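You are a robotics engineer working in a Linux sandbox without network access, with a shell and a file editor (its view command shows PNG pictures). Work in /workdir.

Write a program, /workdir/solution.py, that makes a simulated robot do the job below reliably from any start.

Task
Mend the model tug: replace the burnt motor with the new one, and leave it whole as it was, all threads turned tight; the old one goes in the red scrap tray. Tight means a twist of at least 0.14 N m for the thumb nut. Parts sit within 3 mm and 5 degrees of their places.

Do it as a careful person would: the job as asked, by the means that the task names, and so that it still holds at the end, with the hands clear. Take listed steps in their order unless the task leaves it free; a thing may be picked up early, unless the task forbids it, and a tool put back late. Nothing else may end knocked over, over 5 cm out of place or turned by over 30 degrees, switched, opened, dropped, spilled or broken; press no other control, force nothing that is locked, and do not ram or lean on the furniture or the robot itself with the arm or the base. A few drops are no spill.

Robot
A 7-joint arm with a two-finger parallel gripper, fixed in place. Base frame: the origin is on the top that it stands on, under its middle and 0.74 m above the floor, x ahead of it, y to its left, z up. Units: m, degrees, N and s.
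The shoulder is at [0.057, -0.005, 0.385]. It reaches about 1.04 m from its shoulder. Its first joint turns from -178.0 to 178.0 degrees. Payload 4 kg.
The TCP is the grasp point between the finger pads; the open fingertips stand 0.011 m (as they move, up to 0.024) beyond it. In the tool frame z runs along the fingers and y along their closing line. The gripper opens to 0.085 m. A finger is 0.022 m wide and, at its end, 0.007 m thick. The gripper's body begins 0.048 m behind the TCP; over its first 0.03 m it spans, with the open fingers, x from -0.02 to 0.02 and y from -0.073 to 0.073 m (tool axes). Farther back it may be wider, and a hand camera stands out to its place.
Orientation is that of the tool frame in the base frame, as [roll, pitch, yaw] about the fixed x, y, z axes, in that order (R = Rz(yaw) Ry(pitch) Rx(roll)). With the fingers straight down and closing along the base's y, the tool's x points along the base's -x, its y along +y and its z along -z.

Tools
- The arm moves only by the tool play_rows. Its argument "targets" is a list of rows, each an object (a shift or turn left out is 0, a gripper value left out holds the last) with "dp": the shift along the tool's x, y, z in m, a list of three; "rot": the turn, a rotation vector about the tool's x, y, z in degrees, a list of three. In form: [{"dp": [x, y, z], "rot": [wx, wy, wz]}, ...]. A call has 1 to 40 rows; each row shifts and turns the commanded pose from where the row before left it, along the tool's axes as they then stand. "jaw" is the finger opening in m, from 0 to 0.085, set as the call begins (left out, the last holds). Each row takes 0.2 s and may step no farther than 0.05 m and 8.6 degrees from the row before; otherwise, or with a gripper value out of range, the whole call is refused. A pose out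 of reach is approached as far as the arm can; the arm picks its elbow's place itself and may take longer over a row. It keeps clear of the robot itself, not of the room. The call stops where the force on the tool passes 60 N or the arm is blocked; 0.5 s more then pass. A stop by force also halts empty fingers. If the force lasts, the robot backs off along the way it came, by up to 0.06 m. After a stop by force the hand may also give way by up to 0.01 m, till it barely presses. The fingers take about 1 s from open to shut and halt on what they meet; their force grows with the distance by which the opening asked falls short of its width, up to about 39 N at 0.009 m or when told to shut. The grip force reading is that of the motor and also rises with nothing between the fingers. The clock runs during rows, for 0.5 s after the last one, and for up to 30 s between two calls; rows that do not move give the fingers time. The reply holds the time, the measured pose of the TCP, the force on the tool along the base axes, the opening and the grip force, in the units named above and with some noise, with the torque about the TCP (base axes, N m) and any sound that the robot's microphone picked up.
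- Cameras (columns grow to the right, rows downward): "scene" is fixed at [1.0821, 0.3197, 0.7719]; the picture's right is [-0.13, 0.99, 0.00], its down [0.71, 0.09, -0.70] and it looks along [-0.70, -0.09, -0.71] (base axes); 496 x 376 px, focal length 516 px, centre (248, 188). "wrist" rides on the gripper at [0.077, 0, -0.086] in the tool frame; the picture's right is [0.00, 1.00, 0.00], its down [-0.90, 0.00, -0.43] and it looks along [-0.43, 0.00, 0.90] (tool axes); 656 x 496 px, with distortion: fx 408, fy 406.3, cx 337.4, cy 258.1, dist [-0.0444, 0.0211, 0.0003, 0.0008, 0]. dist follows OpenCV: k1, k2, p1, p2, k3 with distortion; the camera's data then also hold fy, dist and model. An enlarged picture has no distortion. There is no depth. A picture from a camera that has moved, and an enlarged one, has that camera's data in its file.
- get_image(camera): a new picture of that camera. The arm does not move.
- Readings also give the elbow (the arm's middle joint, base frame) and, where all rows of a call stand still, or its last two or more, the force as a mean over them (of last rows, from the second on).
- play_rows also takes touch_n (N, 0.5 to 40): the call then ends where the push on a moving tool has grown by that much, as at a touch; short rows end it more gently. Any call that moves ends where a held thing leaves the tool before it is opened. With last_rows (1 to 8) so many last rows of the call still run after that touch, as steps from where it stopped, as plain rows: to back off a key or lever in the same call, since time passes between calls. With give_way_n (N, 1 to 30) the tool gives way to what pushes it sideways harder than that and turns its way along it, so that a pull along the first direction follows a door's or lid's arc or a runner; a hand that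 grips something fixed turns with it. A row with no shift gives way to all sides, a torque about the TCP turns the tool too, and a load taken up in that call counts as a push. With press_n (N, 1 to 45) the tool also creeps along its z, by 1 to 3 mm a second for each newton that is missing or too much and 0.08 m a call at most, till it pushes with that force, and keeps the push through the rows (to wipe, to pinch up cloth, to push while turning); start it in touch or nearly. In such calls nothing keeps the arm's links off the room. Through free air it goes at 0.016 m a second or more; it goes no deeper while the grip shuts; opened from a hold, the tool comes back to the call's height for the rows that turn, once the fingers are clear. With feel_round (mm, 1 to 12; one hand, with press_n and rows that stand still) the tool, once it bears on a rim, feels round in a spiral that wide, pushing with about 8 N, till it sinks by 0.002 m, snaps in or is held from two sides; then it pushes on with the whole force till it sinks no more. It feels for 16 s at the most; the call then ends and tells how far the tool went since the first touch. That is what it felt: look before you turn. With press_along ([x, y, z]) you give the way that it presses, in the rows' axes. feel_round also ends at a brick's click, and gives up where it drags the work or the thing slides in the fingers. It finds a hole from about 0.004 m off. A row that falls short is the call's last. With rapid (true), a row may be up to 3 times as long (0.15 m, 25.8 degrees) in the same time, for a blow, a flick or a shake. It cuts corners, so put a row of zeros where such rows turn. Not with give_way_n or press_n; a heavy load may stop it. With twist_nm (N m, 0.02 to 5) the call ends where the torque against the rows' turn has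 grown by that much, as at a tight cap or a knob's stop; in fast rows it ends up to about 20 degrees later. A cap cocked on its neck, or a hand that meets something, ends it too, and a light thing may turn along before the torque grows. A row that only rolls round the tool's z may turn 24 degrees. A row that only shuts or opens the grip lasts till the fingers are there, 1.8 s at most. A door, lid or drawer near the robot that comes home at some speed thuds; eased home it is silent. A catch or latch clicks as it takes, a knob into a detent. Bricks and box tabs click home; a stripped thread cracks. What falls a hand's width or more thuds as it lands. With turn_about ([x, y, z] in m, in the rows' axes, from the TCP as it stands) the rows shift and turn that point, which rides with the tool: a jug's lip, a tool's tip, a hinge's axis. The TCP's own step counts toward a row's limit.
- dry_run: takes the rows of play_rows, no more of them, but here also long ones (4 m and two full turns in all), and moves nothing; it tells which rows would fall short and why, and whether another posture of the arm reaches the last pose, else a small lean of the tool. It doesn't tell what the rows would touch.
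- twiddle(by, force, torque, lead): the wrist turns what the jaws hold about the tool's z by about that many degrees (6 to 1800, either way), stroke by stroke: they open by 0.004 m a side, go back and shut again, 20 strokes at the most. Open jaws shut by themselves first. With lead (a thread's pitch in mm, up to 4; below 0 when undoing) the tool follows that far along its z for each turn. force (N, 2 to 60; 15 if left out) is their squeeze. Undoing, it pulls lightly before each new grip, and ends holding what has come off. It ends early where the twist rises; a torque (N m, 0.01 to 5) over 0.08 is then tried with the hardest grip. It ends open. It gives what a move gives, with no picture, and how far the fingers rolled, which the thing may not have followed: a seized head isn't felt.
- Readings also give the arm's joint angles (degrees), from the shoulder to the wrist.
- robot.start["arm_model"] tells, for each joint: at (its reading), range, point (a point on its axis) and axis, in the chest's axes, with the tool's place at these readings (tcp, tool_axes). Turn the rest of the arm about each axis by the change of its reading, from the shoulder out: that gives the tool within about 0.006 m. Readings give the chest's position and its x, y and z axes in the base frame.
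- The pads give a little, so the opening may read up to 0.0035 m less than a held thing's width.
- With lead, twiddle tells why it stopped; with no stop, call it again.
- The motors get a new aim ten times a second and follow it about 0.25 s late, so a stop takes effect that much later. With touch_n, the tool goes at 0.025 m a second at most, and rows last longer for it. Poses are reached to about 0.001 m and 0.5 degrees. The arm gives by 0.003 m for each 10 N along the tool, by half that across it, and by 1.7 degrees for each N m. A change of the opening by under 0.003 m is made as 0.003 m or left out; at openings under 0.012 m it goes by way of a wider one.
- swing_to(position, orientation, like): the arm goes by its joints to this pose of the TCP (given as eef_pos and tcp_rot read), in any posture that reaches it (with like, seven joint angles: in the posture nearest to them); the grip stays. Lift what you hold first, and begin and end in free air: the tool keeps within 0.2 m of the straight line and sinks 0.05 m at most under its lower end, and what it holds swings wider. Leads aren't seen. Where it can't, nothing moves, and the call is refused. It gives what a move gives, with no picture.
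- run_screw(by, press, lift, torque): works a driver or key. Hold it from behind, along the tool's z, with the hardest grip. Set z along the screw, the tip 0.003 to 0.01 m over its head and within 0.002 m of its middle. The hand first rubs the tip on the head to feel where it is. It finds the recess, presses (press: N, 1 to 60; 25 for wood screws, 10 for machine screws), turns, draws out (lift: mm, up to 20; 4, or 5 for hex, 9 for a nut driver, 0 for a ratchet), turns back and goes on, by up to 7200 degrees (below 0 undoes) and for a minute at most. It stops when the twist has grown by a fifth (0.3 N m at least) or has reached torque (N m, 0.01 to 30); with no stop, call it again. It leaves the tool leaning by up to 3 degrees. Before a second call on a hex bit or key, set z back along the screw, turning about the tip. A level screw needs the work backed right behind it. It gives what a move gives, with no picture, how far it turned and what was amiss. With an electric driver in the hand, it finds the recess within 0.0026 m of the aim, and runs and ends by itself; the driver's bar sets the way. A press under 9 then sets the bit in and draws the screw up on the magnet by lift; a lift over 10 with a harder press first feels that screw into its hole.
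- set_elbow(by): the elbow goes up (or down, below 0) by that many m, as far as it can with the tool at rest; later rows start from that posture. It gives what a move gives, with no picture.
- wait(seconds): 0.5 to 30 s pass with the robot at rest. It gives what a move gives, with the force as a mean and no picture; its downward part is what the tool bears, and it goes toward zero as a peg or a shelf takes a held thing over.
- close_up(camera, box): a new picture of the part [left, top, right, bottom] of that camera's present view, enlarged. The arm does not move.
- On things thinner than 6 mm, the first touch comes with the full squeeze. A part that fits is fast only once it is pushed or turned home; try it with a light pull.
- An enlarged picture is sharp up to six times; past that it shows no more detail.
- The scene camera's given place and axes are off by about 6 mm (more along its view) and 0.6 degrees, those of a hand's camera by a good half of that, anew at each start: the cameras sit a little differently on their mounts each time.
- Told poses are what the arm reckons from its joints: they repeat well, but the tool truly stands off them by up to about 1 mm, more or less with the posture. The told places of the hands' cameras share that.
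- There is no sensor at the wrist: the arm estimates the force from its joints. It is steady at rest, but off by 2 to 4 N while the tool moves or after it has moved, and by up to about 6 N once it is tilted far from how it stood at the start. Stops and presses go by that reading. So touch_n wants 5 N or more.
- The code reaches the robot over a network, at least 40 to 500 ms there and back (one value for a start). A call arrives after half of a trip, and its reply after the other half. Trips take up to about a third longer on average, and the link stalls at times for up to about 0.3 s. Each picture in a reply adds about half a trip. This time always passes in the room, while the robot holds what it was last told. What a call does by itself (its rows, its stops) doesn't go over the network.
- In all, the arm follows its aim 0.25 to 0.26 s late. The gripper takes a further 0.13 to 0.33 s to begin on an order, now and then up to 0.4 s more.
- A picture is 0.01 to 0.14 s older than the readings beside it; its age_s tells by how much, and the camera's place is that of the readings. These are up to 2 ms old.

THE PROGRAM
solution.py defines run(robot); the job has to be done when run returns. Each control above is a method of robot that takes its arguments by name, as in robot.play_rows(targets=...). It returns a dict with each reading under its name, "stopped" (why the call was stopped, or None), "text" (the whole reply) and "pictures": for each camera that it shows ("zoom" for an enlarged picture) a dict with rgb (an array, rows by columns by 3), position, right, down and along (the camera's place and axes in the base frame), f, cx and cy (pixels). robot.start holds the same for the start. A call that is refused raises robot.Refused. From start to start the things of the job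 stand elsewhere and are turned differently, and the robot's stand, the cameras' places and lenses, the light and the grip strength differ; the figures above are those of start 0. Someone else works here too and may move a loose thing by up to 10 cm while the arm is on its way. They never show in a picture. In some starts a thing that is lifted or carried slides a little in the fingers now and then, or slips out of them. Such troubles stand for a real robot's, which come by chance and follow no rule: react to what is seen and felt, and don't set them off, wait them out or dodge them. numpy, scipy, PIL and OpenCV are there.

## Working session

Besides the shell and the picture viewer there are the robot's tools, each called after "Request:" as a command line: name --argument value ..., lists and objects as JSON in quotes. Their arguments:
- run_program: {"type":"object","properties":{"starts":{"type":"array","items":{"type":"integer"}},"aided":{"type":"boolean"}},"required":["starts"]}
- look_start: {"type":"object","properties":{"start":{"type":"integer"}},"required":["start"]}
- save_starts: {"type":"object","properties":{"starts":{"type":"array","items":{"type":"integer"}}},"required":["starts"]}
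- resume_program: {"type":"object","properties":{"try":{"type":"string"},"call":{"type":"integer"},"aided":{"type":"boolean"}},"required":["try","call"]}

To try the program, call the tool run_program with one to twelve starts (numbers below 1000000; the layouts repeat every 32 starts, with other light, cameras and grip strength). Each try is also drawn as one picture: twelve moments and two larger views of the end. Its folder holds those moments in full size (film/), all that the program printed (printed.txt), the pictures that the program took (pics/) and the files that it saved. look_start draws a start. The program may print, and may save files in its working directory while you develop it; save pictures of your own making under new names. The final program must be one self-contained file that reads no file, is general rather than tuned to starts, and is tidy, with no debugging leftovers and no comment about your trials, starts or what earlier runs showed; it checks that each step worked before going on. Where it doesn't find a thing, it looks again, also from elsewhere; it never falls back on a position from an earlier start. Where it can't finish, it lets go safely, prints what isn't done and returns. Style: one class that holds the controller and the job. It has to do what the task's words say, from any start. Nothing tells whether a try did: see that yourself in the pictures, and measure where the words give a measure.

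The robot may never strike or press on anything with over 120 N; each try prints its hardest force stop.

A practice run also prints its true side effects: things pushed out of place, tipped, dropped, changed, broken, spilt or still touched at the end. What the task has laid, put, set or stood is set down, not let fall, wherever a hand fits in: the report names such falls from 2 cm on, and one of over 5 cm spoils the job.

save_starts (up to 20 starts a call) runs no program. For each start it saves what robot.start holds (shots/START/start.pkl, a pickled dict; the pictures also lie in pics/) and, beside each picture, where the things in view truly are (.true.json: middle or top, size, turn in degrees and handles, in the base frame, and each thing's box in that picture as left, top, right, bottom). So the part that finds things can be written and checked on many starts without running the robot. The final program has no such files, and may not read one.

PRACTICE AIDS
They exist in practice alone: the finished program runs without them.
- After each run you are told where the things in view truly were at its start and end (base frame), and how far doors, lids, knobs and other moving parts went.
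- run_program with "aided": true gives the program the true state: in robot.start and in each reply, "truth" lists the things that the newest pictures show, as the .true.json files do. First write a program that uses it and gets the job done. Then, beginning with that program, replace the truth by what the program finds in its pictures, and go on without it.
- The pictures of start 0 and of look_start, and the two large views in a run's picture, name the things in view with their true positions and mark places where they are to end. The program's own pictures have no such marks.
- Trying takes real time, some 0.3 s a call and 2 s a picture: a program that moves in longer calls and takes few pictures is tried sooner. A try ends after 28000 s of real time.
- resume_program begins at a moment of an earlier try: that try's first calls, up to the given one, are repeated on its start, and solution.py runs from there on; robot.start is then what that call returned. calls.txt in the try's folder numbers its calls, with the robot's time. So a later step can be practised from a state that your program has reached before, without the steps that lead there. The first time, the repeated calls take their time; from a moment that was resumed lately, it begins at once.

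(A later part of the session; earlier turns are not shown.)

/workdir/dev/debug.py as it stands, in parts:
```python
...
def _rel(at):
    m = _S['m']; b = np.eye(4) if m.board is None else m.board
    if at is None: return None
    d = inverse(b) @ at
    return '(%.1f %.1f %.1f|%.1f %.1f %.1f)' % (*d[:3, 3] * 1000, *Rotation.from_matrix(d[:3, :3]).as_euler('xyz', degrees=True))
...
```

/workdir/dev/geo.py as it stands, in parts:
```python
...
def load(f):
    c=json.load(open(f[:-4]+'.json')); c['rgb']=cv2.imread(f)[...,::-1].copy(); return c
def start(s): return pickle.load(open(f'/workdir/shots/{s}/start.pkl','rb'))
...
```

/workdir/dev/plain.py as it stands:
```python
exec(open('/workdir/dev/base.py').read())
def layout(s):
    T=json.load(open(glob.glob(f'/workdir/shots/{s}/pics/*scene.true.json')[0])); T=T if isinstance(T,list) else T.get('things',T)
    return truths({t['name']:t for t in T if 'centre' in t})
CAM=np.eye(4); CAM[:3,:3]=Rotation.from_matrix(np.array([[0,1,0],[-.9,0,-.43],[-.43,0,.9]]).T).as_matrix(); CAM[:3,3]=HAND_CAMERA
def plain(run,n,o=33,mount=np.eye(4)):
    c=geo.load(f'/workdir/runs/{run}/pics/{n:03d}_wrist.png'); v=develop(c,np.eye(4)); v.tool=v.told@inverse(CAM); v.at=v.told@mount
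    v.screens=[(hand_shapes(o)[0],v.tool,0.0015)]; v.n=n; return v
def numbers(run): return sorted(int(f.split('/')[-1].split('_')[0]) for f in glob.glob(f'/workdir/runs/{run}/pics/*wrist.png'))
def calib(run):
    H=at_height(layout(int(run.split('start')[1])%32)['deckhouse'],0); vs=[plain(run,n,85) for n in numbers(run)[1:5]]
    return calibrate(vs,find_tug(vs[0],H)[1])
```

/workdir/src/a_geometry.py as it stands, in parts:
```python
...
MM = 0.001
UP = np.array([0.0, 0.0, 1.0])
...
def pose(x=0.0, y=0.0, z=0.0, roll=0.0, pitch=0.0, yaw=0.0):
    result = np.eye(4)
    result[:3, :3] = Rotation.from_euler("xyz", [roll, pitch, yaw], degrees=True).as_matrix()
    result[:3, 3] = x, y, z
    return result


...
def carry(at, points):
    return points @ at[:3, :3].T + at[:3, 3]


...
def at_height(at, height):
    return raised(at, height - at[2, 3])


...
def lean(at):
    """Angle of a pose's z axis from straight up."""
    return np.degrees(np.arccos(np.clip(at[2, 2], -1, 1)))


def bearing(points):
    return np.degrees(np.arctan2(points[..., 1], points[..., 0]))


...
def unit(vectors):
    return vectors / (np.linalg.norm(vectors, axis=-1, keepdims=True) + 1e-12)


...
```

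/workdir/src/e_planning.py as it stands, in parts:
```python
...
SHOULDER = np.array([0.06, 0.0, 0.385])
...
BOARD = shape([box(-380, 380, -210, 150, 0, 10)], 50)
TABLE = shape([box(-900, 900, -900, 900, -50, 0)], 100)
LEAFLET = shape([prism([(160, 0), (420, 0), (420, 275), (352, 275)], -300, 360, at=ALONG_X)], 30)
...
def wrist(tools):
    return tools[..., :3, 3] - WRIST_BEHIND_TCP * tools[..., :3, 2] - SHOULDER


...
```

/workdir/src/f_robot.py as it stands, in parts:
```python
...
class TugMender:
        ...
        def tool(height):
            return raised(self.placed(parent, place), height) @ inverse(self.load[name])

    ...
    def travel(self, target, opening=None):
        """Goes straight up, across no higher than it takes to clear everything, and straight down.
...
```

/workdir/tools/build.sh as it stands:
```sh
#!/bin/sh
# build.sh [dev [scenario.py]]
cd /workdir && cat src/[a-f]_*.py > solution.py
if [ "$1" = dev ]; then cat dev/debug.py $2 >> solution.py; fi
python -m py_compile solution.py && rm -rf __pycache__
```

View /workdir/runs/059_start1025/film.png

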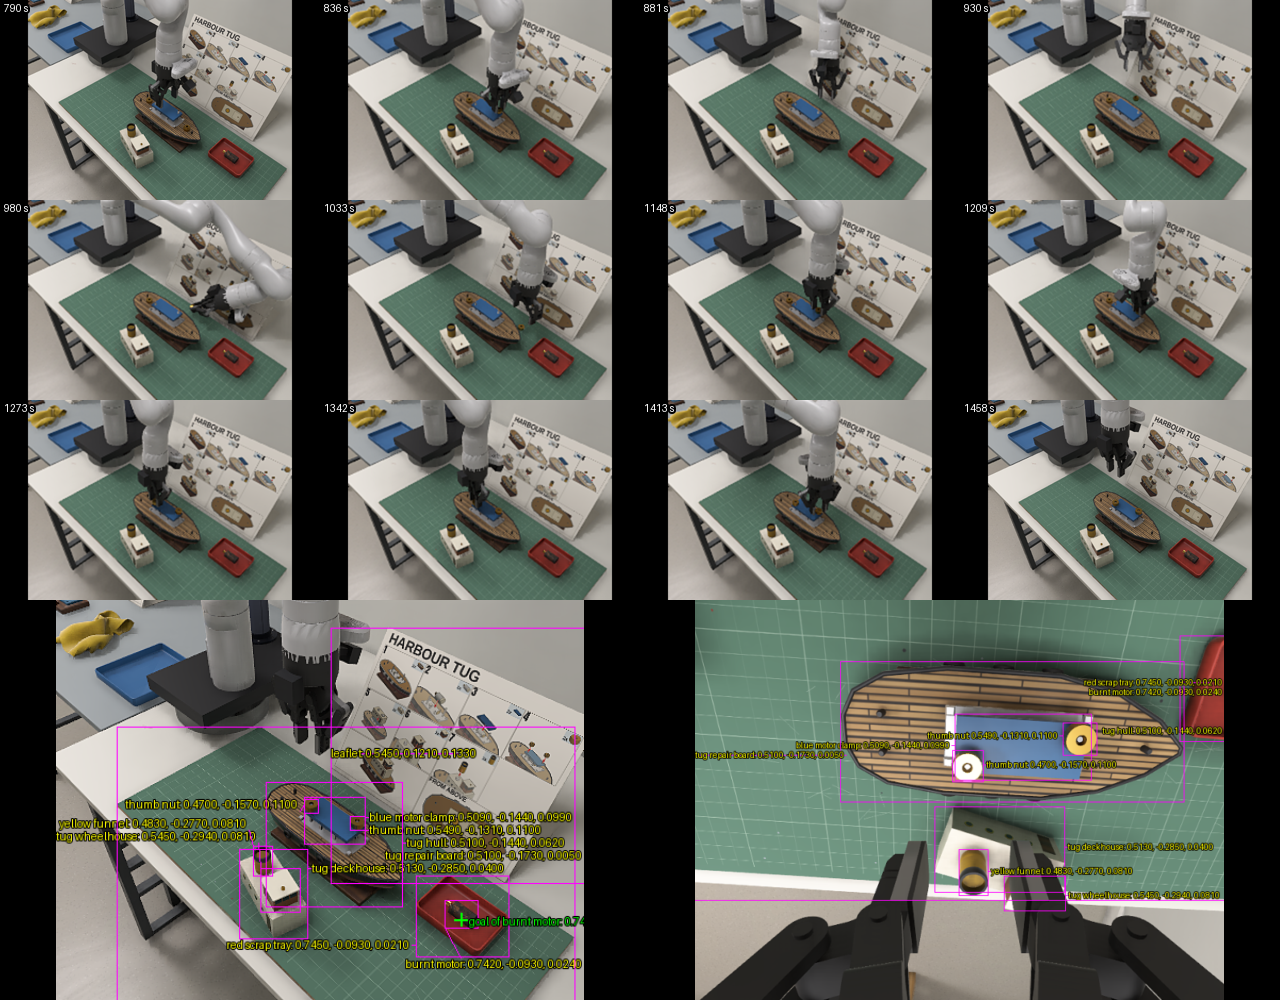

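```bash
cd /workdir && grep -v " track\| lower\|see_nut" runs/059_start1025/detail.txt | cut -c1-230 | head -90; echo; grep -v " track\| lower\|see_nut" runs/058_start1025/detail.txt | cut -c1-200 | head -50; cat src/e_planning.py | sed -n 20,115p
```

```text
 790.4 plan fore nut seat -> [grip w21 c0 hull (-468.3 159.6 116.0|0.0 0.0 -0.4)]  
 793.9 travel (88.5 2.0 134.3|180.0 0.0 -15.0) 0.037 -> None j3 -39 j5 40 j6 56 j7 -28 pred -0 
 801.9 take_up fore nut -> None  
 804.6 lift [0. 0. 0.] 0.003 14 -> False  
 804.6 pick fore nut grip w21 c0 -> None  
 807.2 travel (37.6 12.5 154.5|-180.0 -0.2 -14.9) -> None j3 -41 j5 40 j6 52 j7 -32 pred 1 
 818.9 put fore nut hull (-468.3 159.6 116.0|0.0 0.0 -0.4) -> None  cpu2
 818.9 bring fore nut seat -> None  cpu3
 822.6 travel (39.5 12.8 167.3|180.0 0.0 -15.0) 0.033 -> None j3 -41 j5 38 j6 53 j7 -30 pred 0 
 831.5 take_up fore nut -> None  
 835.6 lift [0. 0. 0.] 0.0005 7 -> False  
 835.6 plan fore nut None -> [grip w22 c0 None (40.0 110.0 17.1|0.0 0.0 15.0)]  
 840.4 travel (39.7 110.8 64.4|-180.0 -0.2 -0.3) -> None j3 -36 j5 50 j6 41 j7 -37 pred 4 
 847.2 put fore nut None (40.0 110.0 17.1|0.0 0.0 15.0) -> None  
 852.3 travel (40.6 110.2 220.0|180.0 0.0 -4.2) 0.085 -> None j3 -47 j5 37 j6 59 j7 -30 pred 0 
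 852.3 seek [#9] fore nut  [. (0.0 0.0 0.0|0.0 0.0 0.0)] -> [[0.7819 (41.6 110.0 17.1|-0.0 -0.0 -0.4)] [0.6941 (40.5 110.1 17.1|180.0 -0.0 179.6)] [0.6829 (38.3 108.9 10.0|-0.9 48.0 88.8)]]  cpu3
 860.8 travel (41.6 110.0 94.2|180.0 0.0 45.8) 0.085 -> None j3 -50 j5 57 j6 52 j7 5 pred 50 
 870.6 travel (41.6 110.0 94.2|180.0 0.0 -84.2) 0.085 -> None j3 -20 j5 26 j6 37 j7 -101 pred -80 
 870.6 seek [#10 #11] fore nut  [. (41.6 110.0 17.1|-0.0 -0.0 -0.4)] -> [[0.7019 (-21.8 74.2 17.1|-180.0 -0.0 179.6)] [0.5045 (-19.3 76.5 17.1|0.0 0.0 -0.4)] [0.4593 (-18.7 76.6 20.0|-0.1 48.0 44.4)]]  cpu2
 870.6 seek [#11 #10] fore nut  [. (41.6 110.0 17.1|-0.0 -0.0 -0.4)] -> [[0.702 (-21.8 74.2 17.1|-180.0 -0.0 179.6)] [0.4521 (-21.7 74.2 13.1|-0.1 0.4 -0.4)] [0.3765 (-20.0 73.4 20.0|7.7 47.5 2.0)]]  cpu2
 870.6 locate fore nut -> None  cpu9
 870.6 plan fore nut seat -> [grip w21 c24 None (-180.0 -80.0 21.0|90.0 -45.0 165.0)]  cpu3
 887.2 SHORT row 1
 888.2 travel (-66.2 119.1 85.8|180.0 -45.0 -45.4) 0.037 -> None j3 14 j5 -53 j6 -42 j7 -31 pred -75 
 900.6 take_up fore nut -> None  
 906.8 lift [-0.  0.  0.] 0.003 14 -> False  
 906.8 pick fore nut grip w21 c24 -> None  
 908.1 STOP stopped in row 2: the held thing left the tool; the commanded pose is now the measured one
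 912.0 travel (-184.2 -97.7 60.8|179.8 45.0 -105.3) !! InterruptedError('the fore nut slipped out of the fingers')
 912.0 put fore nut None (-180.0 -80.0 21.0|90.0 -45.0 165.0) !! InterruptedError('the fore nut slipped out of the fingers')
 915.4 STOP stopped in row 3: the arm was blocked (upper arm on something outside); the commanded pose is now the measured one
 915.4 travel (-56.0 109.1 280.0|180.0 0.0 -5.4) 0.085 !! InterruptedError('stopped in row 3: the arm was blocked (upper arm on something outside); the commanded pose is now the measured one')
 915.4 seek [#14] fore nut  [. (0.0 0.0 0.0|0.0 0.0 0.0)] -> [[0.9679 (-73.0 126.7 17.1|-0.0 0.0 -0.4)] [0.8637 (-72.9 126.9 17.1|180.0 -0.0 179.6)] [0.6612 (-73.0 125.9 10.0|-0.2 48.0 93.4)]]  cpu3
 920.8 STOP stopped in row 1: the arm was blocked (forearm on something outside); the commanded pose is now the measured one
 920.8 travel (-73.0 126.7 94.2|180.0 0.0 47.0) 0.085 !! InterruptedError('stopped in row 1: the arm was blocked (forearm on something outside); the commanded pose is now the measured one')
 922.9 STOP stopped in row 1: the arm was blocked (forearm on something outside); the commanded pose is now the measured one
 922.9 travel (-73.0 126.7 94.2|180.0 0.0 -53.0) 0.085 !! InterruptedError('stopped in row 1: the arm was blocked (forearm on something outside); the commanded pose is now the measured one')
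 922.9 seek [#15 #16] fore nut  [. (-73.0 126.7 17.1|-0.0 0.0 -0.4)] -> [[0.9598 (-73.3 126.5 17.1|-0.0 -0.0 -0.4)] [0.8567 (-73.3 126.7 17.1|180.0 -0.0 179.6)] [0.6617 (-72.9 125.8 10.0|0.6 48.0 108.2)]]  cpu2
 922.9 seek [#16 #15] fore nut  [. (-73.0 126.7 17.1|-0.0 0.0 -0.4)] -> [[0.9598 (-73.3 126.5 17.1|0.0 -0.0 -0.4)] [0.8567 (-73.3 126.7 17.1|180.0 -0.0 179.6)] [0.6662 (-74.1 125.7 20.0|-5.5 47.8 49.9)]]  cpu2
 922.9 locate fore nut -> None  cpu10
 922.9 plan fore nut seat -> [grip w21 c0 hull (-468.3 159.6 116.0|0.0 0.0 -15.4)]  
 931.2 STOP stopped in row 2: the arm was blocked (forearm on something outside); the commanded pose is now the measured one
 931.2 travel (-73.3 126.5 72.4|180.0 0.0 -0.4) 0.037 !! InterruptedError('stopped in row 2: the arm was blocked (forearm on something outside); the commanded pose is now the measured one')
 931.2 pick fore nut grip w21 c0 !! InterruptedError('stopped in row 2: the arm was blocked (forearm on something outside); the commanded pose is now the measured one')
 931.2 plan fore nut seat -> [grip w21 c0 hull (-468.3 159.6 116.0|0.0 0.0 -0.4)]  
 932.8 STOP stopped in row 2: the arm was blocked (forearm on something outside); the commanded pose is now the measured one
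 932.8 travel (-73.3 126.5 72.4|180.0 0.0 -30.4) 0.037 !! InterruptedError('stopped in row 2: the arm was blocked (forearm on something outside); the commanded pose is now the measured one')
 932.8 pick fore nut grip w21 c0 !! InterruptedError('stopped in row 2: the arm was blocked (forearm on something outside); the commanded pose is now the measured one')
 932.8 plan fore nut seat -> [grip w21 c0 hull (-468.3 159.6 116.0|0.0 0.0 -15.4)]  
 934.4 STOP stopped in row 3: the arm was blocked (forearm on something outside); the commanded pose is now the measured one
 934.4 travel (-73.3 126.5 72.4|180.0 0.0 29.6) 0.037 !! InterruptedError('stopped in row 3: the arm was blocked (forearm on something outside); the commanded pose is now the measured one')
 934.4 pick fore nut grip w21 c0 !! InterruptedError('stopped in row 3: the arm was blocked (forearm on something outside); the commanded pose is now the measured one')
 934.4 plan fore nut seat -> [grip w21 c0 hull (-468.3 159.6 116.0|0.0 0.0 14.6)]  
 936.2 STOP stopped in row 2: the arm was blocked (forearm on something outside); the commanded pose is now the measured one
 936.2 travel (-73.3 126.5 72.4|-180.0 0.0 -60.4) 0.037 !! InterruptedError('stopped in row 2: the arm was blocked (forearm on something outside); the commanded pose is now the measured one')
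 936.2 pick fore nut grip w21 c0 !! InterruptedError('stopped in row 2: the arm was blocked (forearm on something outside); the commanded pose is now the measured one')
 936.2 plan fore nut seat -> [grip w21 c0 hull (-468.3 159.6 116.0|0.0 0.0 -30.4)]  
 939.1 STOP stopped in row 4: the arm was blocked (upper arm on something outside); the commanded pose is now the measured one
 939.1 travel (-73.3 126.5 72.4|180.0 0.0 59.6) 0.037 !! InterruptedError('stopped in row 4: the arm was blocked (upper arm on something outside); the commanded pose is now the measured one')
 939.1 pick fore nut grip w21 c0 !! InterruptedError('stopped in row 4: the arm was blocked (upper arm on something outside); the commanded pose is now the measured one')
 939.1 plan fore nut seat -> [grip w21 c0 hull (-468.3 159.6 116.0|0.0 0.0 -15.4)]  
 941.4 STOP stopped in row 2: the arm was blocked; the commanded pose is now the measured one
 941.4 travel (-73.3 126.5 72.4|180.0 0.0 -0.4) 0.037 !! InterruptedError('stopped in row 2: the arm was blocked; the commanded pose is now the measured one')
 941.4 pick fore nut grip w21 c0 !! InterruptedError('stopped in row 2: the arm was blocked; the commanded pose is now the measured one')
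 941.4 plan fore nut seat -> [grip w21 c0 hull (-468.3 159.6 116.0|0.0 0.0 59.6)]  
 946.8 travel (-73.3 126.5 72.4|-180.0 0.0 -90.4) 0.037 -> None j3 56 j5 -74 j6 47 j7 -19 pred -87 
 946.8 pick fore nut grip w21 c0 !! InterruptedError('the fore nut has moved')
 946.8 plan fore nut seat -> [grip w21 c24 None (20.0 110.0 21.0|-90.0 -75.0 105.0)]  cpu4
 956.4 SHORT row 1
 959.7 SHORT row 1
 960.8 travel (-59.4 131.1 71.3|180.0 -45.0 -165.4) 0.037 -> None j3 13 j5 -2 j6 86 j7 -164 pred -169 
 966.4 take_up fore nut -> None  
 969.0 lift [0. 0. 0.] 0.003 14 -> False  
 969.0 pick fore nut grip w21 c24 -> None  
 978.3 SHORT row 1
 978.3 travel (38.6 114.9 61.4|179.7 45.1 14.5) -> None j3 -17 j5 24 j6 109 j7 6 pred 13 
 986.2 put fore nut None (20.0 110.0 21.0|-90.0 -75.0 105.0) -> None  
 986.2 plan fore nut seat -> [grip w21 c23 None (-170.0 -90.0 17.1|0.0 0.0 -75.0)]  
 997.4 SHORT row 1
 997.4 travel (9.3 112.5 77.3|161.0 -37.4 29.5) 0.037 -> None j3 12 j5 12 j6 -62 j7 14 pred 30 
1007.9 take_up fore nut -> None  
1010.5 lift [0. 0. 0.] 0.003 14 -> False  
1010.5 pick fore nut grip w21 c23 -> None  
1013.8 STOP stopped in row 5: the held thing left the tool; the commanded pose is now the measured one
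1018.0 travel (-164.2 -111.5 56.0|175.8 51.8 -78.5) !! InterruptedError('the fore nut slipped out of the fingers')
1018.0 put fore nut None (-170.0 -90.0 17.1|0.0 0.0 -75.0) !! InterruptedError('the fore nut slipped out of the fingers')
1023.2 travel (-12.1 45.7 280.0|180.0 0.0 -13.0) 0.085 -> None j3 -45 j5 27 j6 61 j7 -24 pred -0 
1023.2 seek [#24] fore nut  [. (0.0 0.0 0.0|0.0 0.0 0.0)] -> [[0.8558 (90.7 81.0 17.1|-0.0 -0.0 -0.4)] [0.6325 (91.2 81.8 17.1|180.0 0.0 179.6)] [0.5919 (92.2 83.6 19.9|0.0 29.3 -120.4)]]  cpu2
1033.2 travel (90.7 81.0 94.2|-180.0 0.0 73.1) 0.085 -> None j3 -52 j5 57 j6 59 j7 40 pred 80 
1041.6 travel (90.7 81.0 134.2|180.0 0.0 -56.9) 0.085 -> None j3 -26 j5 27 j6 50 j7 -70 pred -50 

 790.4 plan fore nut seat -> [grip w21 c0 hull (-468.3 159.6 116.0|0.0 0.0 -0.4)]  
 793.7 travel (88.5 2.0 134.3|180.0 0.0 -15.0) 0.037 -> None j3 -39 j5 40 j6 56 j7 -28 pred 0 
 793.7 pick fore nut grip w21 c0 !! InterruptedError('the fore nut has moved')
 793.7 plan fore nut seat -> None  cpu5
 793.7 plan_drag fore nut -> [None None]  
 793.7 drag fore nut -> False  
 793.7 bring deckhouse apart -> None  
 808.0 travel (87.8 0.8 279.1|180.0 0.0 114.8) 0.085 -> None j3 -71 j5 54 j6 84 j7 95 pred 130 
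 808.0 seek [#1] fore nut  [. (0.0 0.0 0.0|0.0 0.0 0.0)] -> [[0.4894 (-91.5 17.3 83.0|-87.1 90.0 0.0)] [0.4602 (-67.8 -17.9 83.0|90.9 90.0 0.0)] [-0.04 (220.8 198.8 21.0|64.4 90.0 0.0)]]  cpu2
 820.6 travel (88.2 0.8 156.2|-180.0 0.0 -165.2) 0.085 -> None j3 -8 j5 8 j6 51 j7 -156 pred -150 
 832.2 travel (88.2 0.8 156.2|180.0 0.0 64.8) 0.085 -> None j3 -59 j5 56 j6 68 j7 42 pred 80 
 832.2 seek [#2 #3] fore nut  [. (88.2 0.8 79.1|-180.0 0.0 -5.9)] -> [[0.6721 (88.1 1.1 79.1|-180.0 0.0 179.6)] [0.5282 (87.1 -0.5 79.0|-13.5 7.2 -1.2)] [0.4424 (88.3 1.9 82.0|-2.6 47.9 166.4)]]  cpu2
 832.2 seek [#3 #2] fore nut  [. (88.2 0.8 79.1|-180.0 0.0 -5.9)] -> [[0.6721 (88.1 1.1 79.1|-180.0 0.0 179.6)] [0.4289 (87.3 -1.1 82.0|-2.9 47.9 64.0)] [0.4088 (88.3 -1.3 82.0|10.3 47.2 91.9)]]  cpu2
 832.2 locate fore nut -> None  cpu10
 832.2 plan fore nut seat -> [grip w21 c26 None (0.0 110.0 21.0|90.0 -15.0 -90.0)]  cpu2
 849.0 SHORT row 1
 852.5 SHORT row 1
 853.5 travel (83.5 18.4 130.5|-180.0 -58.0 -75.4) 0.029 -> None j3 14 j5 68 j6 50 j7 -151 pred -91 
 863.2 take_up fore nut -> None  
 865.8 lift [0. 0. 0.] 0.003 14 -> False  
 865.8 pick fore nut grip w21 c26 -> None  
 871.0 SHORT row 1
 875.2 SHORT row 1
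 878.9 SHORT row 1
 880.2 travel (16.9 110.2 63.8|179.9 32.2 -0.2) -> None j3 -6 j5 6 j6 82 j7 -0 pred 3 
 887.6 put fore nut None (0.0 110.0 21.0|90.0 -15.0 -90.0) -> None  
 887.6 plan fore nut seat -> [grip w21 c23 None (90.0 110.0 17.1|0.0 0.0 75.0)]  
 903.0 SHORT row 1
 903.0 travel (-9.8 116.3 78.5|-162.5 30.8 -170.9) 0.037 -> None j3 22 j5 -5 j6 -40 j7 173 pred 176 
 914.1 take_up fore nut -> None  
 916.7 lift [0. 0. 0.] 0.003 14 -> False  
 916.7 pick fore nut grip w21 c23 -> None  
 926.5 SHORT row 1
 927.5 travel (67.5 116.2 52.9|179.5 -58.0 -14.6) -> None j3 -9 j5 -20 j6 -86 j7 -0 pred -23 
 934.4 put fore nut None (90.0 110.0 17.1|0.0 0.0 75.0) -> None  
 934.4 plan fore nut seat -> [grip w21 c0 hull (-468.3 159.6 116.0|0.0 0.0 59.6)]  
 940.0 SHORT row 1
 942.0 travel (90.1 111.1 72.4|-180.0 0.0 0.0) 0.037 -> None j3 19 j5 -23 j6 42 j7 22 pred 4 
 949.5 take_up fore nut -> None  
 952.1 lift [0. 0. 0.] 0.003 14 -> False  
 952.1 pick fore nut grip w21 c0 -> None  
 955.4 travel (38.8 13.9 154.5|-179.8 0.2 -14.4) -> None j3 23 j5 -23 j6 47 j7 21 pred 1 
 969.8 put fore nut hull (-468.3 159.6 116.0|0.0 0.0 59.6) -> None  cpu2
 969.8 bring fore nut seat -> None  cpu23
 973.0 travel (39.5 12.7 167.3|180.0 0.0 -14.8) 0.033 -> None j3 24 j5 -22 j6 48 j7 19 pred 0 
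1099.9 plan aft nut seat -> [grip w21 c0 hull (-548.4 134.1 116.0|0.0 0.0 -0.4)]  
1105.6 travel (-86.2 -1.3 134.3|180.0 0.0 -14.7) 0.037 -> None j3 0 j5 -0 j6 27 j7 8 pred 7 
1113.6 take_up aft nut -> None  
1116.2 lift [0. 0. 0.] 0.003 14 -> False  
1116.2 pick aft nut grip w21 c0 -> None  
CELLS = np.array([[(x * CELL, y * CELL, MAT_TOP) for x in range(-36, 37)] for y in range(-24, 25)])
SEARCH_GRID = np.array([(x * CELL, y * CELL, 0.02) for x in range(-45, 46, 5) for y in range(-25, 16, 5)])
SLANTS = np.array([pose(pitch=tilt) for tilt in np.unique(np.outer((1, -1), (0, 8, 16, 24, 32, 39, 45, 51, 58, 64)))])


def twist(tools):
    """Heading of tools that point more or less down."""
    return np.degrees(np.arctan2(tools[..., 1, 0] + tools[..., 0, 1], tools[..., 0, 0] - tools[..., 1, 1]))


def wrist(tools):
    return tools[..., :3, 3] - WRIST_BEHIND_TCP * tools[..., :3, 2] - SHOULDER


def last_joint(tools):
    """About the angle at which the arm's last joint stands for these tool poses."""
    return wrap(twist(tools) - bearing(wrist(tools)))


def strain(tools, steepest):
    """Cost of tool poses, in degrees of tilt; infinite where the arm can't get there or lift the hand from there."""
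    tilt = np.degrees(np.arccos(np.clip(-tools[..., 2, 2], -1, 1)))
    place, roll = wrist(tools), abs(last_joint(tools))
    far, near = (np.linalg.norm(np.maximum(place, (-1, -1, low)), axis=-1) for low in (-1, 0))
    cost = (tilt + 2 * np.maximum(tilt - 46, 0) + 0.1 * roll + np.maximum(roll - 150, 0)
            + 500 * (np.maximum(0.28 - near, 0) + np.maximum(far - 0.69, 0)))
    return np.where((tilt <= steepest) & (near > 0.25) & (far < 0.72), cost, np.inf)


def lowest_tip(tools, width):
    """Height of the lowest corner of the fingertips."""
    return (tools[..., 2, 3] + tip_reach(width) * tools[..., 2, 2] - 0.011 * abs(tools[..., 2, 0])
            - (width / 2 + 0.0073) * abs(tools[..., 2, 1]))


def between(start, target, joint, count):
    """Poses on the way round the arm's foot to a target; the last joint, now at joint, stays in its range."""
    joint = joint + wrap(last_joint(start) - joint)
    turn = last_joint(target) - joint + wrap(bearing(wrist(target)) - bearing(wrist(start)))
    a, b = shifted(start, -SHOULDER), shifted(target, -SHOULDER)
    swing = wrap(bearing(b[:3, 3]) - bearing(a[:3, 3]))
    way = []
    for share in np.arange(1, count + 1) / count:
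        mixed = (1 - share) * pose(yaw=swing * share) @ a + share * pose(yaw=swing * (share - 1)) @ b
        at = leant(-UP, unit(mixed[:3, 2])) @ pose(roll=180, yaw=twist(start) + turn * share)
        way.append(shifted(at, SHOULDER + mixed[:3, 3]))
    return way


def alike(tools, other):
    return (abs(tools - other) < (0.3, 0.3, 0.3, 0.01)).all((-2, -1))


def rows_along(start, path, step, turn):
    """Rows that lead through some poses, in steps of at most so many metres and degrees."""
    rows = []
    for target in path:
        change = inverse(start) @ target
        shift, spin = change[:3, 3], Rotation.from_matrix(change[:3, :3]).as_rotvec()
        count = int(max(np.linalg.norm(shift) / step, np.degrees(np.linalg.norm(spin)) / turn)) + 1
        rows += [{"dp": Rotation.from_rotvec(-spin * k / count).apply(shift / count).tolist(),
                  "rot": np.degrees(spin / count).tolist()} for k in range(count)]
        start = target
    return rows


def grips_for(name, at):
    """All ways to pinch a thing where it lies, each with the tool's pose in the thing's frame."""
    thing, floor, grips = PARTS[name], height_range(name, at)[0], []
    signs = (1,) if thing.twins is ROUND else (1, -1)
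    for (axis, width, centre, bites, cost), twin, sign in product(thing.pinches, thing.twins, signs):
        across = sign * (np.cross(UP, at[:3, 0]) if axis is None else (at @ twin)[:3, axis])
        if np.linalg.norm(across[:2]) < 0.66:
            continue
        across, middle = unit(across), carry(at @ twin, np.multiply(centre, MM))
        down = unit(across * across[2] - UP)
        upright = np.eye(4)
        upright[:3] = np.c_[np.cross(across, down), across, down, middle]
        for slanted, bite, aside in product(upright @ SLANTS, bites, (0, 5, -5)):
            tool = shifted(slanted, slanted[:3, :3] @ (aside * MM, 0, bite * MM - tip_reach(width * MM)))
            spared = max(0.0, floor + 1.3 * MM - lowest_tip(tool, width * MM))
            left, off_centre = bite + spared * tool[2, 2] / MM, abs(aside + spared * tool[2, 0] / MM)
            if left > -1 and off_centre < 10:
                grips.append(SimpleNamespace(at=inverse(at) @ raised(tool, spared), twin=twin, width=width * MM,
                                             cost=cost + 3 * (bites[0] - left) + off_centre))
    return grips


def placing_costs(name, poses, grips, tools, rolls, seated):
    """For each pose and grip: the cost of setting a thing down so, and how far the fingers keep it off the ground."""
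    floors = np.array([[height_range(name, at)[0]] for at in poses])
    drops = np.maximum(floors + 1.2 * MM - lowest_tip(tools, np.array([grip.width for grip in grips])), 0)
    costs = 4000 * drops + strain(tools, 30 if seated else 66) + 0.1 * abs(last_joint(tools) - rolls)
    return np.where(drops < (0.002 if seated else 0.006), costs, np.inf), drops
```

```bash
cd /workdir && sed -n 116,175p src/e_planning.py; sed -n 62,90p src/b_models.py; python - <<'EOF'
import pickle,json,glob,numpy as np
s=pickle.load(open('shots/1/start.pkl','rb')); print(s['arm_model']); print(s['joint angles'],s['elbow'],s['eef_pos'],s['tcp_rot'])
EOF
cat > /tmp/lf.py <<'EOF'
exec(open('/workdir/dev/plain.py').read())
for s in range(32):
    for f in glob.glob(f'/workdir/shots/{s}/pics/*.true.json'):
        T=json.load(open(f)); T=T if isinstance(T,list) else T['things']; L=[t for t in T if t['name']=='leaflet']
        if L:
            H=at_height(layout(s)['deckhouse'],0); d=inverse(H)@pose(*L[0]['centre'],yaw=L[0]['yaw']); print(s,d[:3,3].round(3),round(bearing(d[:3,0])),L[0]['size'],'shoulder',carry(inverse(H),SHOULDER).round(2)); break
EOF
python /tmp/lf.py
```

```text
def presses_for(name, at):
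    """Tool poses at which the lowest edge of the shut fingertips bears on top of a thing, the easiest first."""
    form = PARTS[name].form
    tops = carry(at, form.skin)[form.outward @ at[2, :3] > 0.7]
    tops = tops[tops[:, 2] > tops[:, 2].max(initial=0) - 4 * MM]
    tools, costs = [], []
    for top, tilt, yaw in product(tops[::1 + len(tops) // 40], (0, 15, 30, 45), range(0, 360, 30)):
        tools.append(pose(*top, 0, tilt, yaw) @ pose(roll=180) @ pose(-0.011 * (tilt > 0), 0, -tip_reach(0)))
        costs.append(strain(tools[-1], 66) + 4000 * np.linalg.norm((top - at[:3, 3])[:2]))
    return [tools[index] for index in np.argsort(costs) if np.isfinite(costs[index])]


def mat_in_view(view, points):
    """Tells which points are seen to be bare mat."""
    pixels = project(view, points)
    inside = in_frame(view, pixels, 4)
    u, v = np.round(pixels[inside]).astype(int).T
    inside[inside] = tint_likeness(view, view.rgb[v, u])[0] > 0.5
    return inside


def footprint(name, at, origin, size):
    """Mask of the board's cells that a thing covers; origin is the cell of the board's origin."""
    mask = np.zeros(size, np.uint8)
    cells = carry(at, PARTS[name].form.outer)[:, :2] / CELL + origin
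    return cv2.fillConvexPoly(mask, cv2.convexHull(np.round(cells).astype(np.int32)), 1)


def free_spots(name, at, ways, world, board, bare):
    """Places on the bare mat for a thing to lie in some ways, clear of all else: (cost, pose)."""
    def want_of_room(blocked, wanted):
        room = CELL * cv2.distanceTransform((blocked == 0).astype(np.uint8), cv2.DIST_L2, 5)
        return np.where(blocked, 1e6, 1000 * np.maximum(wanted - room, 0))

    crowding = want_of_room(~bare, 0.025) + sum(
        want_of_room(footprint(other, inverse(board) @ place, -CELLS[0, 0, :2] / CELL, bare.shape),
                     0.05 if other == "hull" else 0.065) for other, place in world.items())
    points = carry(board, CELLS)
    trouble = (100 * np.linalg.norm(points[..., :2] - at[:2, 3], axis=-1)
               + 500 * np.maximum(abs(np.linalg.norm((points - SHOULDER)[..., :2], axis=-1) - 0.48) - 0.15, 0))
    spots = []
    for way in ways:
        costs = trouble + cv2.dilate(crowding, footprint(name, way, (9, 9), (19, 19)))
        for _ in range(4):
            cost, _, cell, _ = cv2.minMaxLoc(costs)
            cv2.circle(costs, cell, 8, 1e6, -1)
            if cost < 1e6:
                place = resting(PARTS[name].form, board @ shifted(way, CELLS[cell[1], cell[0]]), MAT_TOP)
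                askance = abs(wrap(bearing(place[:3, 0]) - bearing(place[:3, 3] - SHOULDER)))
                spots.append((cost + 3 * tipped(name, way) + 0.12 * askance * (PARTS[name].twins is not ROUND), place))
    return spots


def tip_reach(opening):
    """How far the fingertips stand beyond the TCP; they swing forward as they shut."""
    return np.sqrt(0.0575 ** 2 - (opening / 2 - 0.0057) ** 2) - 0.033


@cache
def hand_shapes(opening_mm):
    """The fingers alone and the whole hand with its camera, in the tool frame."""
    w, tip = opening_mm / 2, tip_reach(opening_mm * MM) / MM
    swing = np.arcsin(37 / 57.5) - np.arcsin((w - 5.5) / 57.5) - 0.12
    y, z = 30.6 + 31.7 * np.cos(swing), 31.7 * np.sin(swing) - 83.5
    fingers = []
    for at in (ALONG_X, pose(yaw=180) @ ALONG_X):
        fingers += [box(w, w + 7.3, tip - 38, tip, -11, 11, at=at),
                    prism([(w + 2, tip - 45), (w + 17, tip - 45), (w + 16, tip - 26), (w + 13, tip - 18),
                           (w + 2, tip - 18)], -8, 8, at=at),
                    prism([(w, tip - 58), (w + 31, tip - 58), (w + 31, tip - 47), (w + 15, tip - 38),
                           (w, tip - 38)], -14, 14, at=at),
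                    prism([(6, -95), (30, -95), (w + 16, tip - 48), (w, tip - 50)], -20, 20, at=at),
                    prism([(30, -95), (y + 4, z - 9), (y + 8, z), (w + 33, tip - 49), (w + 20, tip - 46)],
                          -14, 14, at=at)]
    body = [box(-20, 20, -30, 30, -70, -48), box(-38, 38, -43, 43, -160, -70), box(60, 102, -22, 22, -122, -78),
            box(-55, 86, -45, 45, -165, -120), box(-56, -30, -30, 30, -127, -88),
            prism(circle(48, corners=8), -360, -165)]
    return shape(fingers, 8), shape(fingers + body, 8)


{'at': [14.86, 28.29, -25.77, 75.7, 12.09, 78.69, 139.66], 'range': [[-175.0, 175.0], [-126.0, 126.0], [-175.0, 175.0], [2.0, 145.0], [-175.0, 175.0], [-117.0, 117.0], [-175.0, 175.0]], 'point': [[0.06, 0.0, -0.1283], [0.0614, -0.0052, 0.0], [0.1594, 0.0142, 0.1853], [0.2519, 0.0447, 0.3718], [0.404, 0.1818, 0.3323], [0.4831, 0.2492, 0.3115], [0.4829, 0.2494, 0.1441]], 'axis': [[0.0, 0.0, 1.0], [-0.2565, 0.9666, 0.0], [-0.4581, -0.1216, -0.8805], [-0.6009, 0.7723, 0.206], [-0.7478, -0.6343, 0.1961], [-0.6467, 0.7627, 0.0008], [0.0005, -0.0006, 1.0]], 'slides': [False, False, False, False, False, False, False], 'tcp': [0.4828, 0.2495, 0.002], 'tool_axes': [[-1.0, 0.0008, 0.0005], [0.0008, 1.0, 0.0006], [-0.0005, 0.0006, -1.0]]}
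[14.9, 28.3, -25.8, 75.7, 12.1, 78.7, 139.7] [0.2521, 0.045, 0.757] [0.4827, 0.2493, 0.3867] [-180.0, 0.0, 179.9]
1 [0.04 0.26 0.13] 0 [0.42, 0.193, 0.265] shoulder [-0.45  0.14  0.38]
4 [0.05 0.31 0.13] -9 [0.42, 0.193, 0.265] shoulder [-0.45  0.14  0.38]
5 [-0.    0.29  0.13] 1 [0.42, 0.193, 0.265] shoulder [-0.45  0.04  0.38]
6 [0.12 0.33 0.13] 17 [0.42, 0.193, 0.265] shoulder [-0.47  0.05  0.38]
8 [0.06 0.27 0.13] 4 [0.42, 0.193, 0.265] shoulder [-0.47  0.14  0.38]
9 [-0.    0.28  0.13] 4 [0.42, 0.193, 0.265] shoulder [-0.51  0.08  0.38]
10 [0.06 0.31 0.13] -9 [0.42, 0.193, 0.265] shoulder [-0.47  0.1   0.38]
11 [0.03 0.31 0.13] -15 [0.42, 0.193, 0.265] shoulder [-0.45  0.04  0.38]
12 [-0.04  0.27  0.13] 1 [0.42, 0.193, 0.265] shoulder [-0.45  0.14  0.38]
13 [0.03 0.31 0.13] -14 [0.42, 0.193, 0.265] shoulder [-0.47  0.1   0.38]
14 [0.03 0.3  0.13] -3 [0.42, 0.193, 0.265] shoulder [-0.47  0.1   0.38]
17 [0.08 0.27 0.13] -4 [0.42, 0.193, 0.265] shoulder [-0.47  0.1   0.38]
21 [0.05 0.28 0.13] 4 [0.42, 0.193, 0.265] shoulder [-0.47  0.05  0.38]
24 [0.12 0.3  0.13] 1 [0.42, 0.193, 0.265] shoulder [-0.51  0.03  0.38]
25 [-0.04  0.28  0.13] 6 [0.42, 0.193, 0.265] shoulder [-0.47  0.1   0.38]
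26 [0.09 0.27 0.13] 2 [0.42, 0.193, 0.265] shoulder [-0.45  0.04  0.38]
29 [0.08 0.31 0.13] 1 [0.42, 0.193, 0.265] shoulder [-0.51  0.08  0.38]
30 [0.01 0.31 0.13] 3 [0.42, 0.193, 0.265] shoulder [-0.47  0.1   0.38]
```

```bash
cd /workdir && cat > dev/sc_elbow.py <<'EOF'
def swivel(m):
    e=np.array(m.reply['elbow'])-SHOULDER; w=unit(wrist(m.tool)); up=unit(UP-w*w[2]); return np.degrees(np.arctan2(e@np.cross(up,w),e@up))
def arm_gap(m):
    B=inverse(m.board); s,e,w=carry(B,SHOULDER),carry(B,np.array(m.reply['elbow'])),carry(B,wrist(m.tool)+SHOULDER)
    k=np.linspace(0,1,20)[:,None]; P=np.r_[s+k*(e-s),e+k*(w-e)]
    Q=np.array([(x,.165+.193*t,.265*t) for x in np.linspace(-.25,.33,30) for t in np.linspace(0,1,20)])
    return 1000*(np.linalg.norm(P[:,None]-Q,axis=2).min()-0.046)
def scenario(m):
    m.board=H=pose(.51,-.143); m.world={'hull':H}; m.fixtures+=[(BOARD,H),(TABLE,H)]; m.keep_out=[(LEAFLET,H)]
    note=m.note
    def note2(r):
        note(r); print('   t%.0f lean %.0f z %.0f swivel %.0f elbow z %.2f gap %.0f'%(r['t'],180-lean(m.tool),m.tool[2,3]*1000,swivel(m),r['elbow'][2],arm_gap(m)),np.round(r['joint angles']).astype(int),(r['stopped'] or '')[:60]); return r
    m.note=note2
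    P=lambda x,y,z,*a:H@pose(x*MM,y*MM,z*MM,*a)
    for t in (P(40,110,220,180,0,-4),P(41.6,110,94,180,0,45.8),P(41.6,110,94,180,0,-84),P(-66.2,119.1,85.8,180,-45,-45.4),P(-56,109,280,180,0,-5.4),
              P(88,0,156,180,0,64.8),P(83.5,18.4,130.5,180,-58,-75.4),P(16.9,110,63.8,180,32.2,0),P(-9.8,116.3,78.5,-162.5,30.8,-170.9),P(67.5,116.2,52.9,180,-58,-14.6),P(90,111,72,180,0,0)):
        print('to',_rel(t))
        try: m.travel(t,0.037)
        except InterruptedError as e: print('!!',e)
EOF
tools/build.sh dev dev/sc_elbow.py
```

```text
(no output)
```

Request:
run_program --starts '[1]' --aided true

```text
start 1: the program ran to its end; ended at 64 s after 36 calls; force stops 0; side effects: pressed on leaflet shelf with the arm or base; picture: runs/060_start1/film.png
truly, at the start (base frame, m): new motor middle [0.319, -0.109, 0.02], turned -37.0 degrees; tug deckhouse middle [0.51, -0.143, 0.102], turned 0.0 degrees; tug wheelhouse middle [0.544, -0.143, 0.143], turned 0.0 degrees; yellow funnel middle [0.48, -0.143, 0.143], turned 0.0 degrees; tug tray top [0.745, -0.093, 0.014], turned 0.0 degrees; leaflet middle [0.545, 0.121, 0.133], turned 0.0 degrees
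truly, at the end (base frame, m): new motor middle [0.319, -0.109, 0.02], turned -37.0 degrees; tug deckhouse middle [0.51, -0.143, 0.102], turned 0.0 degrees; tug wheelhouse middle [0.567, -0.227, 0.031], turned -79.0 degrees; yellow funnel middle [0.48, -0.143, 0.143], turned 2.0 degrees; tug tray top [0.745, -0.093, 0.014], turned 0.0 degrees; tug hull middle [0.51, -0.143, 0.062], turned 0.0 degrees; leaflet middle [0.547, 0.119, 0.133], turned -1.0 degrees; red scrap tray middle [0.745, -0.093, 0.021], turned 0.0 degrees; tug repair board middle [0.51, -0.173, 0.005], turned 0.0 degrees
 175 swivel 11 elbow z 0.67 gap 91 [  31   48   17  118 -103  -39   29] 
   t30 lean 58 z 175 swivel 13 elbow z 0.61 gap 67 [  26   57   17   99 -116  -50   35] 
   t31 lean 58 z 175 swivel 5 elbow z 0.62 gap 67 [  21   56    8   99 -110  -56   31] 
   t32 lean 59 z 137 swivel 6 elbow z 0.59 gap 41 [  21   61    9   97 -109  -55   28] 
to (16.9 110.0 63.8|180.0 32.2 0.0)
   t32 lean 58 z 150 swivel 6 elbow z 0.60 gap 52 [  21   59    8   98 -109  -55   29] 
   t34 lean 35 z 150 swivel -12 elbow z 0.64 gap 139 [   2   53  -13   87 -130  -64   91] 
   t35 lean 35 z 151 swivel -12 elbow z 0.64 gap 140 [   2   53  -13   87 -130  -64   91] 
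   t37 lean 26 z 151 swivel -30 elbow z 0.59 gap 224 [ -15   62  -32   67 -146  -86  144] 
   t38 lean 26 z 150 swivel -17 elbow z 0.60 gap 223 [  -8   59  -18   68 -157  -82  151] 
   t39 lean 32 z 151 swivel -34 elbow z 0.55 gap 242 [ -18   67  -36   61 -152  -94  164] 
   t41 lean 32 z 151 swivel -16 elbow z 0.58 gap 241 [ -10   63  -16   61 -167  -90  174] 
   t42 lean 32 z 64 swivel -31 elbow z 0.51 gap 190 [ -16   74  -31   60 -152  -86  166] 
to (-9.8 116.3 78.5|-162.5 30.8 -170.9)
   t43 lean 32 z 78 swivel -35 elbow z 0.51 gap 199 [ -17   73  -35   61 -150  -87  164] 
   t45 lean 18 z 78 swivel -103 elbow z 0.32 gap 200 [ -33   99 -100   82  -90 -113  175] 
!! the arm did not get there
to (67.5 116.2 52.9|180.0 -58.0 -14.6)
   t47 lean 10 z 78 swivel -89 elbow z 0.39 gap 184 [-38  90 -88 104 -81 -94 140] 
   t50 lean 10 z 78 swivel -8 elbow z 0.66 gap 184 [  -4   49   -9  106 -142  -26  170] 
   t52 lean 35 z 78 swivel 36 elbow z 0.59 gap 138 [  37   61   43  129 -155   34  139] 
   t54 lean 35 z 78 swivel 23 elbow z 0.62 gap 138 [  27   55   29  129 -174   31  163] 
   t56 lean 58 z 101 swivel 73 elbow z 0.36 gap 7 [  55   93   63  137 -174   66   94] stopped in row 5: the arm was blocked (forearm on something 
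!! stopped in row 5: the arm was blocked (forearm on something outside); the commanded pose is now the measured one
to (90.0 111.0 72.0|180.0 0.0 0.0)
   t58 lean 37 z 101 swivel 49 elbow z 0.56 gap 148 [  42   65   57  127 -138   43  104] 
   t60 lean 37 z 101 swivel 20 elbow z 0.64 gap 163 [  23   52   28  126 -168   30  147] 
   t62 lean 13 z 101 swivel -11 elbow z 0.67 gap 218 [ -10   48  -13  102 -143  -21  145] 
   t63 lean 0 z 101 swivel -21 elbow z 0.63 gap 239 [ -17   55  -25   86 -151  -45  161] 
   t64 lean 0 z 72 swivel -25 elbow z 0.60 gap 222 [ -19   59  -28   86 -145  -44  157] 
t 63.7 pics 0
```

```bash
cd /workdir && cut -c1-150 runs/060_start1/printed.txt | head -50; for r in runs/0[2-4]*/detail.txt; do grep -c "arm was blocked" $r | sed "s|^|$r |" ; done | grep -v " 0$"
```

```text
to (40.0 110.0 220.0|180.0 0.0 -4.0)
   t6 lean 0 z 387 swivel 8 elbow z 0.76 gap 270 [ 7 26 19 77 -9 78  7] 
   t7 lean 0 z 219 swivel 8 elbow z 0.72 gap 269 [  6  36  16  93 -12  52  10] 
to (41.6 110.0 94.0|180.0 0.0 45.8)
   t10 lean 0 z 220 swivel 1 elbow z 0.72 gap 270 [-2 36  3 92 -2 52 52] 
   t11 lean 0 z 94 swivel 0 elbow z 0.66 gap 236 [-3 49  2 97 -2 35 52] 
to (41.6 110.0 94.0|180.0 0.0 -84.0)
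   t16 lean 0 z 94 swivel 26 elbow z 0.64 gap 236 [ 17  53  35  98 -41  43 -46] 
to (-66.2 119.1 85.8|180.0 -45.0 -45.4)
   t18 lean 22 z 94 swivel 16 elbow z 0.68 gap 151 [ 26  46  25 125 -47  -1 -28] 
   t19 lean 45 z 94 swivel 16 elbow z 0.60 gap 51 [ 44  58  20 140 -50 -37 -35] 
   t20 lean 45 z 94 swivel 11 elbow z 0.61 gap 51 [ 40  58  14 140 -55 -41 -29] 
   t21 lean 45 z 85 swivel 10 elbow z 0.60 gap 45 [ 40  59  13 139 -54 -42 -31] 
to (-56.0 109.0 280.0|180.0 0.0 -5.4)
   t23 lean 45 z 185 swivel 15 elbow z 0.71 gap 117 [ 48  40  26 142 -67 -30  -7] stopped in row 5: the arm was blocked (upper arm on somethin
!! stopped in row 5: the arm was blocked (upper arm on something outside); the commanded pose is now the measured one
to (88.0 0.0 156.0|180.0 0.0 64.8)
   t25 lean 42 z 175 swivel 17 elbow z 0.71 gap 133 [ 44  40  29 140 -59 -24  -1] stopped in row 3: the arm was blocked (upper arm on somethin
!! stopped in row 3: the arm was blocked (upper arm on something outside); the commanded pose is now the measured one
to (83.5 18.4 130.5|180.0 -58.0 -75.4)
   t27 lean 50 z 175 swivel 26 elbow z 0.64 gap 91 [  44   52   36  118 -114  -25   38] 
   t28 lean 50 z 175 swivel 11 elbow z 0.67 gap 91 [  31   48   17  118 -103  -39   29] 
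   t30 lean 58 z 175 swivel 13 elbow z 0.61 gap 67 [  26   57   17   99 -116  -50   35] 
   t31 lean 58 z 175 swivel 5 elbow z 0.62 gap 67 [  21   56    8   99 -110  -56   31] 
   t32 lean 59 z 137 swivel 6 elbow z 0.59 gap 41 [  21   61    9   97 -109  -55   28] 
to (16.9 110.0 63.8|180.0 32.2 0.0)
   t32 lean 58 z 150 swivel 6 elbow z 0.60 gap 52 [  21   59    8   98 -109  -55   29] 
   t34 lean 35 z 150 swivel -12 elbow z 0.64 gap 139 [   2   53  -13   87 -130  -64   91] 
   t35 lean 35 z 151 swivel -12 elbow z 0.64 gap 140 [   2   53  -13   87 -130  -64   91] 
   t37 lean 26 z 151 swivel -30 elbow z 0.59 gap 224 [ -15   62  -32   67 -146  -86  144] 
   t38 lean 26 z 150 swivel -17 elbow z 0.60 gap 223 [  -8   59  -18   68 -157  -82  151] 
   t39 lean 32 z 151 swivel -34 elbow z 0.55 gap 242 [ -18   67  -36   61 -152  -94  164] 
   t41 lean 32 z 151 swivel -16 elbow z 0.58 gap 241 [ -10   63  -16   61 -167  -90  174] 
   t42 lean 32 z 64 swivel -31 elbow z 0.51 gap 190 [ -16   74  -31   60 -152  -86  166] 
to (-9.8 116.3 78.5|-162.5 30.8 -170.9)
   t43 lean 32 z 78 swivel -35 elbow z 0.51 gap 199 [ -17   73  -35   61 -150  -87  164] 
   t45 lean 18 z 78 swivel -103 elbow z 0.32 gap 200 [ -33   99 -100   82  -90 -113  175] 
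!! the arm did not get there
to (67.5 116.2 52.9|180.0 -58.0 -14.6)
   t47 lean 10 z 78 swivel -89 elbow z 0.39 gap 184 [-38  90 -88 104 -81 -94 140] 
   t50 lean 10 z 78 swivel -8 elbow z 0.66 gap 184 [  -4   49   -9  106 -142  -26  170] 
   t52 lean 35 z 78 swivel 36 elbow z 0.59 gap 138 [  37   61   43  129 -155   34  139] 
   t54 lean 35 z 78 swivel 23 elbow z 0.62 gap 138 [  27   55   29  129 -174   31  163] 
   t56 lean 58 z 101 swivel 73 elbow z 0.36 gap 7 [  55   93   63  137 -174   66   94] stopped in row 5: the arm was blocked (forearm on something 
!! stopped in row 5: the arm was blocked (forearm on something outside); the commanded pose is now the measured one
to (90.0 111.0 72.0|180.0 0.0 0.0)
   t58 lean 37 z 101 swivel 49 elbow z 0.56 gap 148 [  42   65   57  127 -138   43  104] 
   t60 lean 37 z 101 swivel 20 elbow z 0.64 gap 163 [  23   52   28  126 -168   30  147] 
   t62 lean 13 z 101 swivel -11 elbow z 0.67 gap 218 [ -10   48  -13  102 -143  -21  145] 
   t63 lean 0 z 101 swivel -21 elbow z 0.63 gap 239 [ -17   55  -25   86 -151  -45  161] 
runs/028_start5/detail.txt 1
runs/046_start307/detail.txt 3
runs/047_start307/detail.txt 2
runs/049_start1/detail.txt 1
```

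```bash
cd /workdir && ls runs/060_start1/film; grep -n "blocked" runs/028_start5/detail.txt runs/049_start1/detail.txt | cut -c1-200; ls runs/048_start1 runs/049_start1; cat runs/049_start1/printed.txt | cut -c1-200 | head -30; sed -n '/DEV ONLY/,$p' runs/049_start1/solution.py | sed -n '/^def scenario/,$p'
```

```text
00_0s.png
01_6s.png
02_11s.png
03_18s.png
04_23s.png
05_28s.png
06_39s.png
07_45s.png
08_50s.png
09_56s.png
10_62s.png
11_64s.png
runs/028_start5/detail.txt:150: 423.2 STOP stopped in row 6: the arm was blocked (forearm on something outside); the commanded pose is now the measured one
runs/049_start1/detail.txt:1:   1.4 STOP stopped in row 5: the arm was blocked (forearm on something outside); the commanded pose is now the measured one
runs/048_start1:
calls.txt
detail.txt
film.png
log.pkl
printed.txt
solution.py

runs/049_start1:
calls.txt
detail.txt
film.png
log.pkl
printed.txt
solution.py
Traceback (most recent call last):
  File "solution.py", line 1927, in scenario
    m.move(between(m.aim,top,m.joint,12)); print(m.reply['joint angles'])
    ~~~~~~^^^^^^^^^^^^^^^^^^^^^^^^^^^^^^^
  File "solution.py", line 1751, in move
    return self.play(rows_along(self.aim, path, step, 8.0), path[-1], **options)
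           ~~~~~~~~~^^^^^^^^^^^^^^^^^^^^^^^^^^^^^^^^^^^^^^^^^^^^^^^^^^^^^^^^^^^^
  File "solution.py", line 1897, in _play2
    try: return _play(m, rows, end, **o)
                ~~~~~^^^^^^^^^^^^^^^^^^^
  File "solution.py", line 1747, in play
    raise InterruptedError(stop or "the arm did not get there")
InterruptedError: stopped in row 5: the arm was blocked (forearm on something outside); the commanded pose is now the measured one
t 1.4 pics 0
def scenario(m):
    m.board=np.eye(4)
    top=pose(0.15,0.25,0.72,roll=180,yaw=70)
    m.move(between(m.aim,top,m.joint,12)); print(m.reply['joint angles'])
    r=None
    for y in (0.14,0.2,0.26,0.32):
        line=[]
        for x in (0.06,0.0,-0.06,-0.12,-0.18):
            a=pose(x,y,0.74,roll=180,yaw=bearing(np.array([x,y,0])-SHOULDER))
            path=[a]+[raised(a,-0.02*k) for k in range(1,26)]
            r=m.robot.dry_run(targets=rows_along(m.aim,path,1.0,170))
            s=r.get('would fall short')
            line.append(str(s)[:75])
        print(y,*line,sep='\n   ')
    print(r['text'][:600])
```

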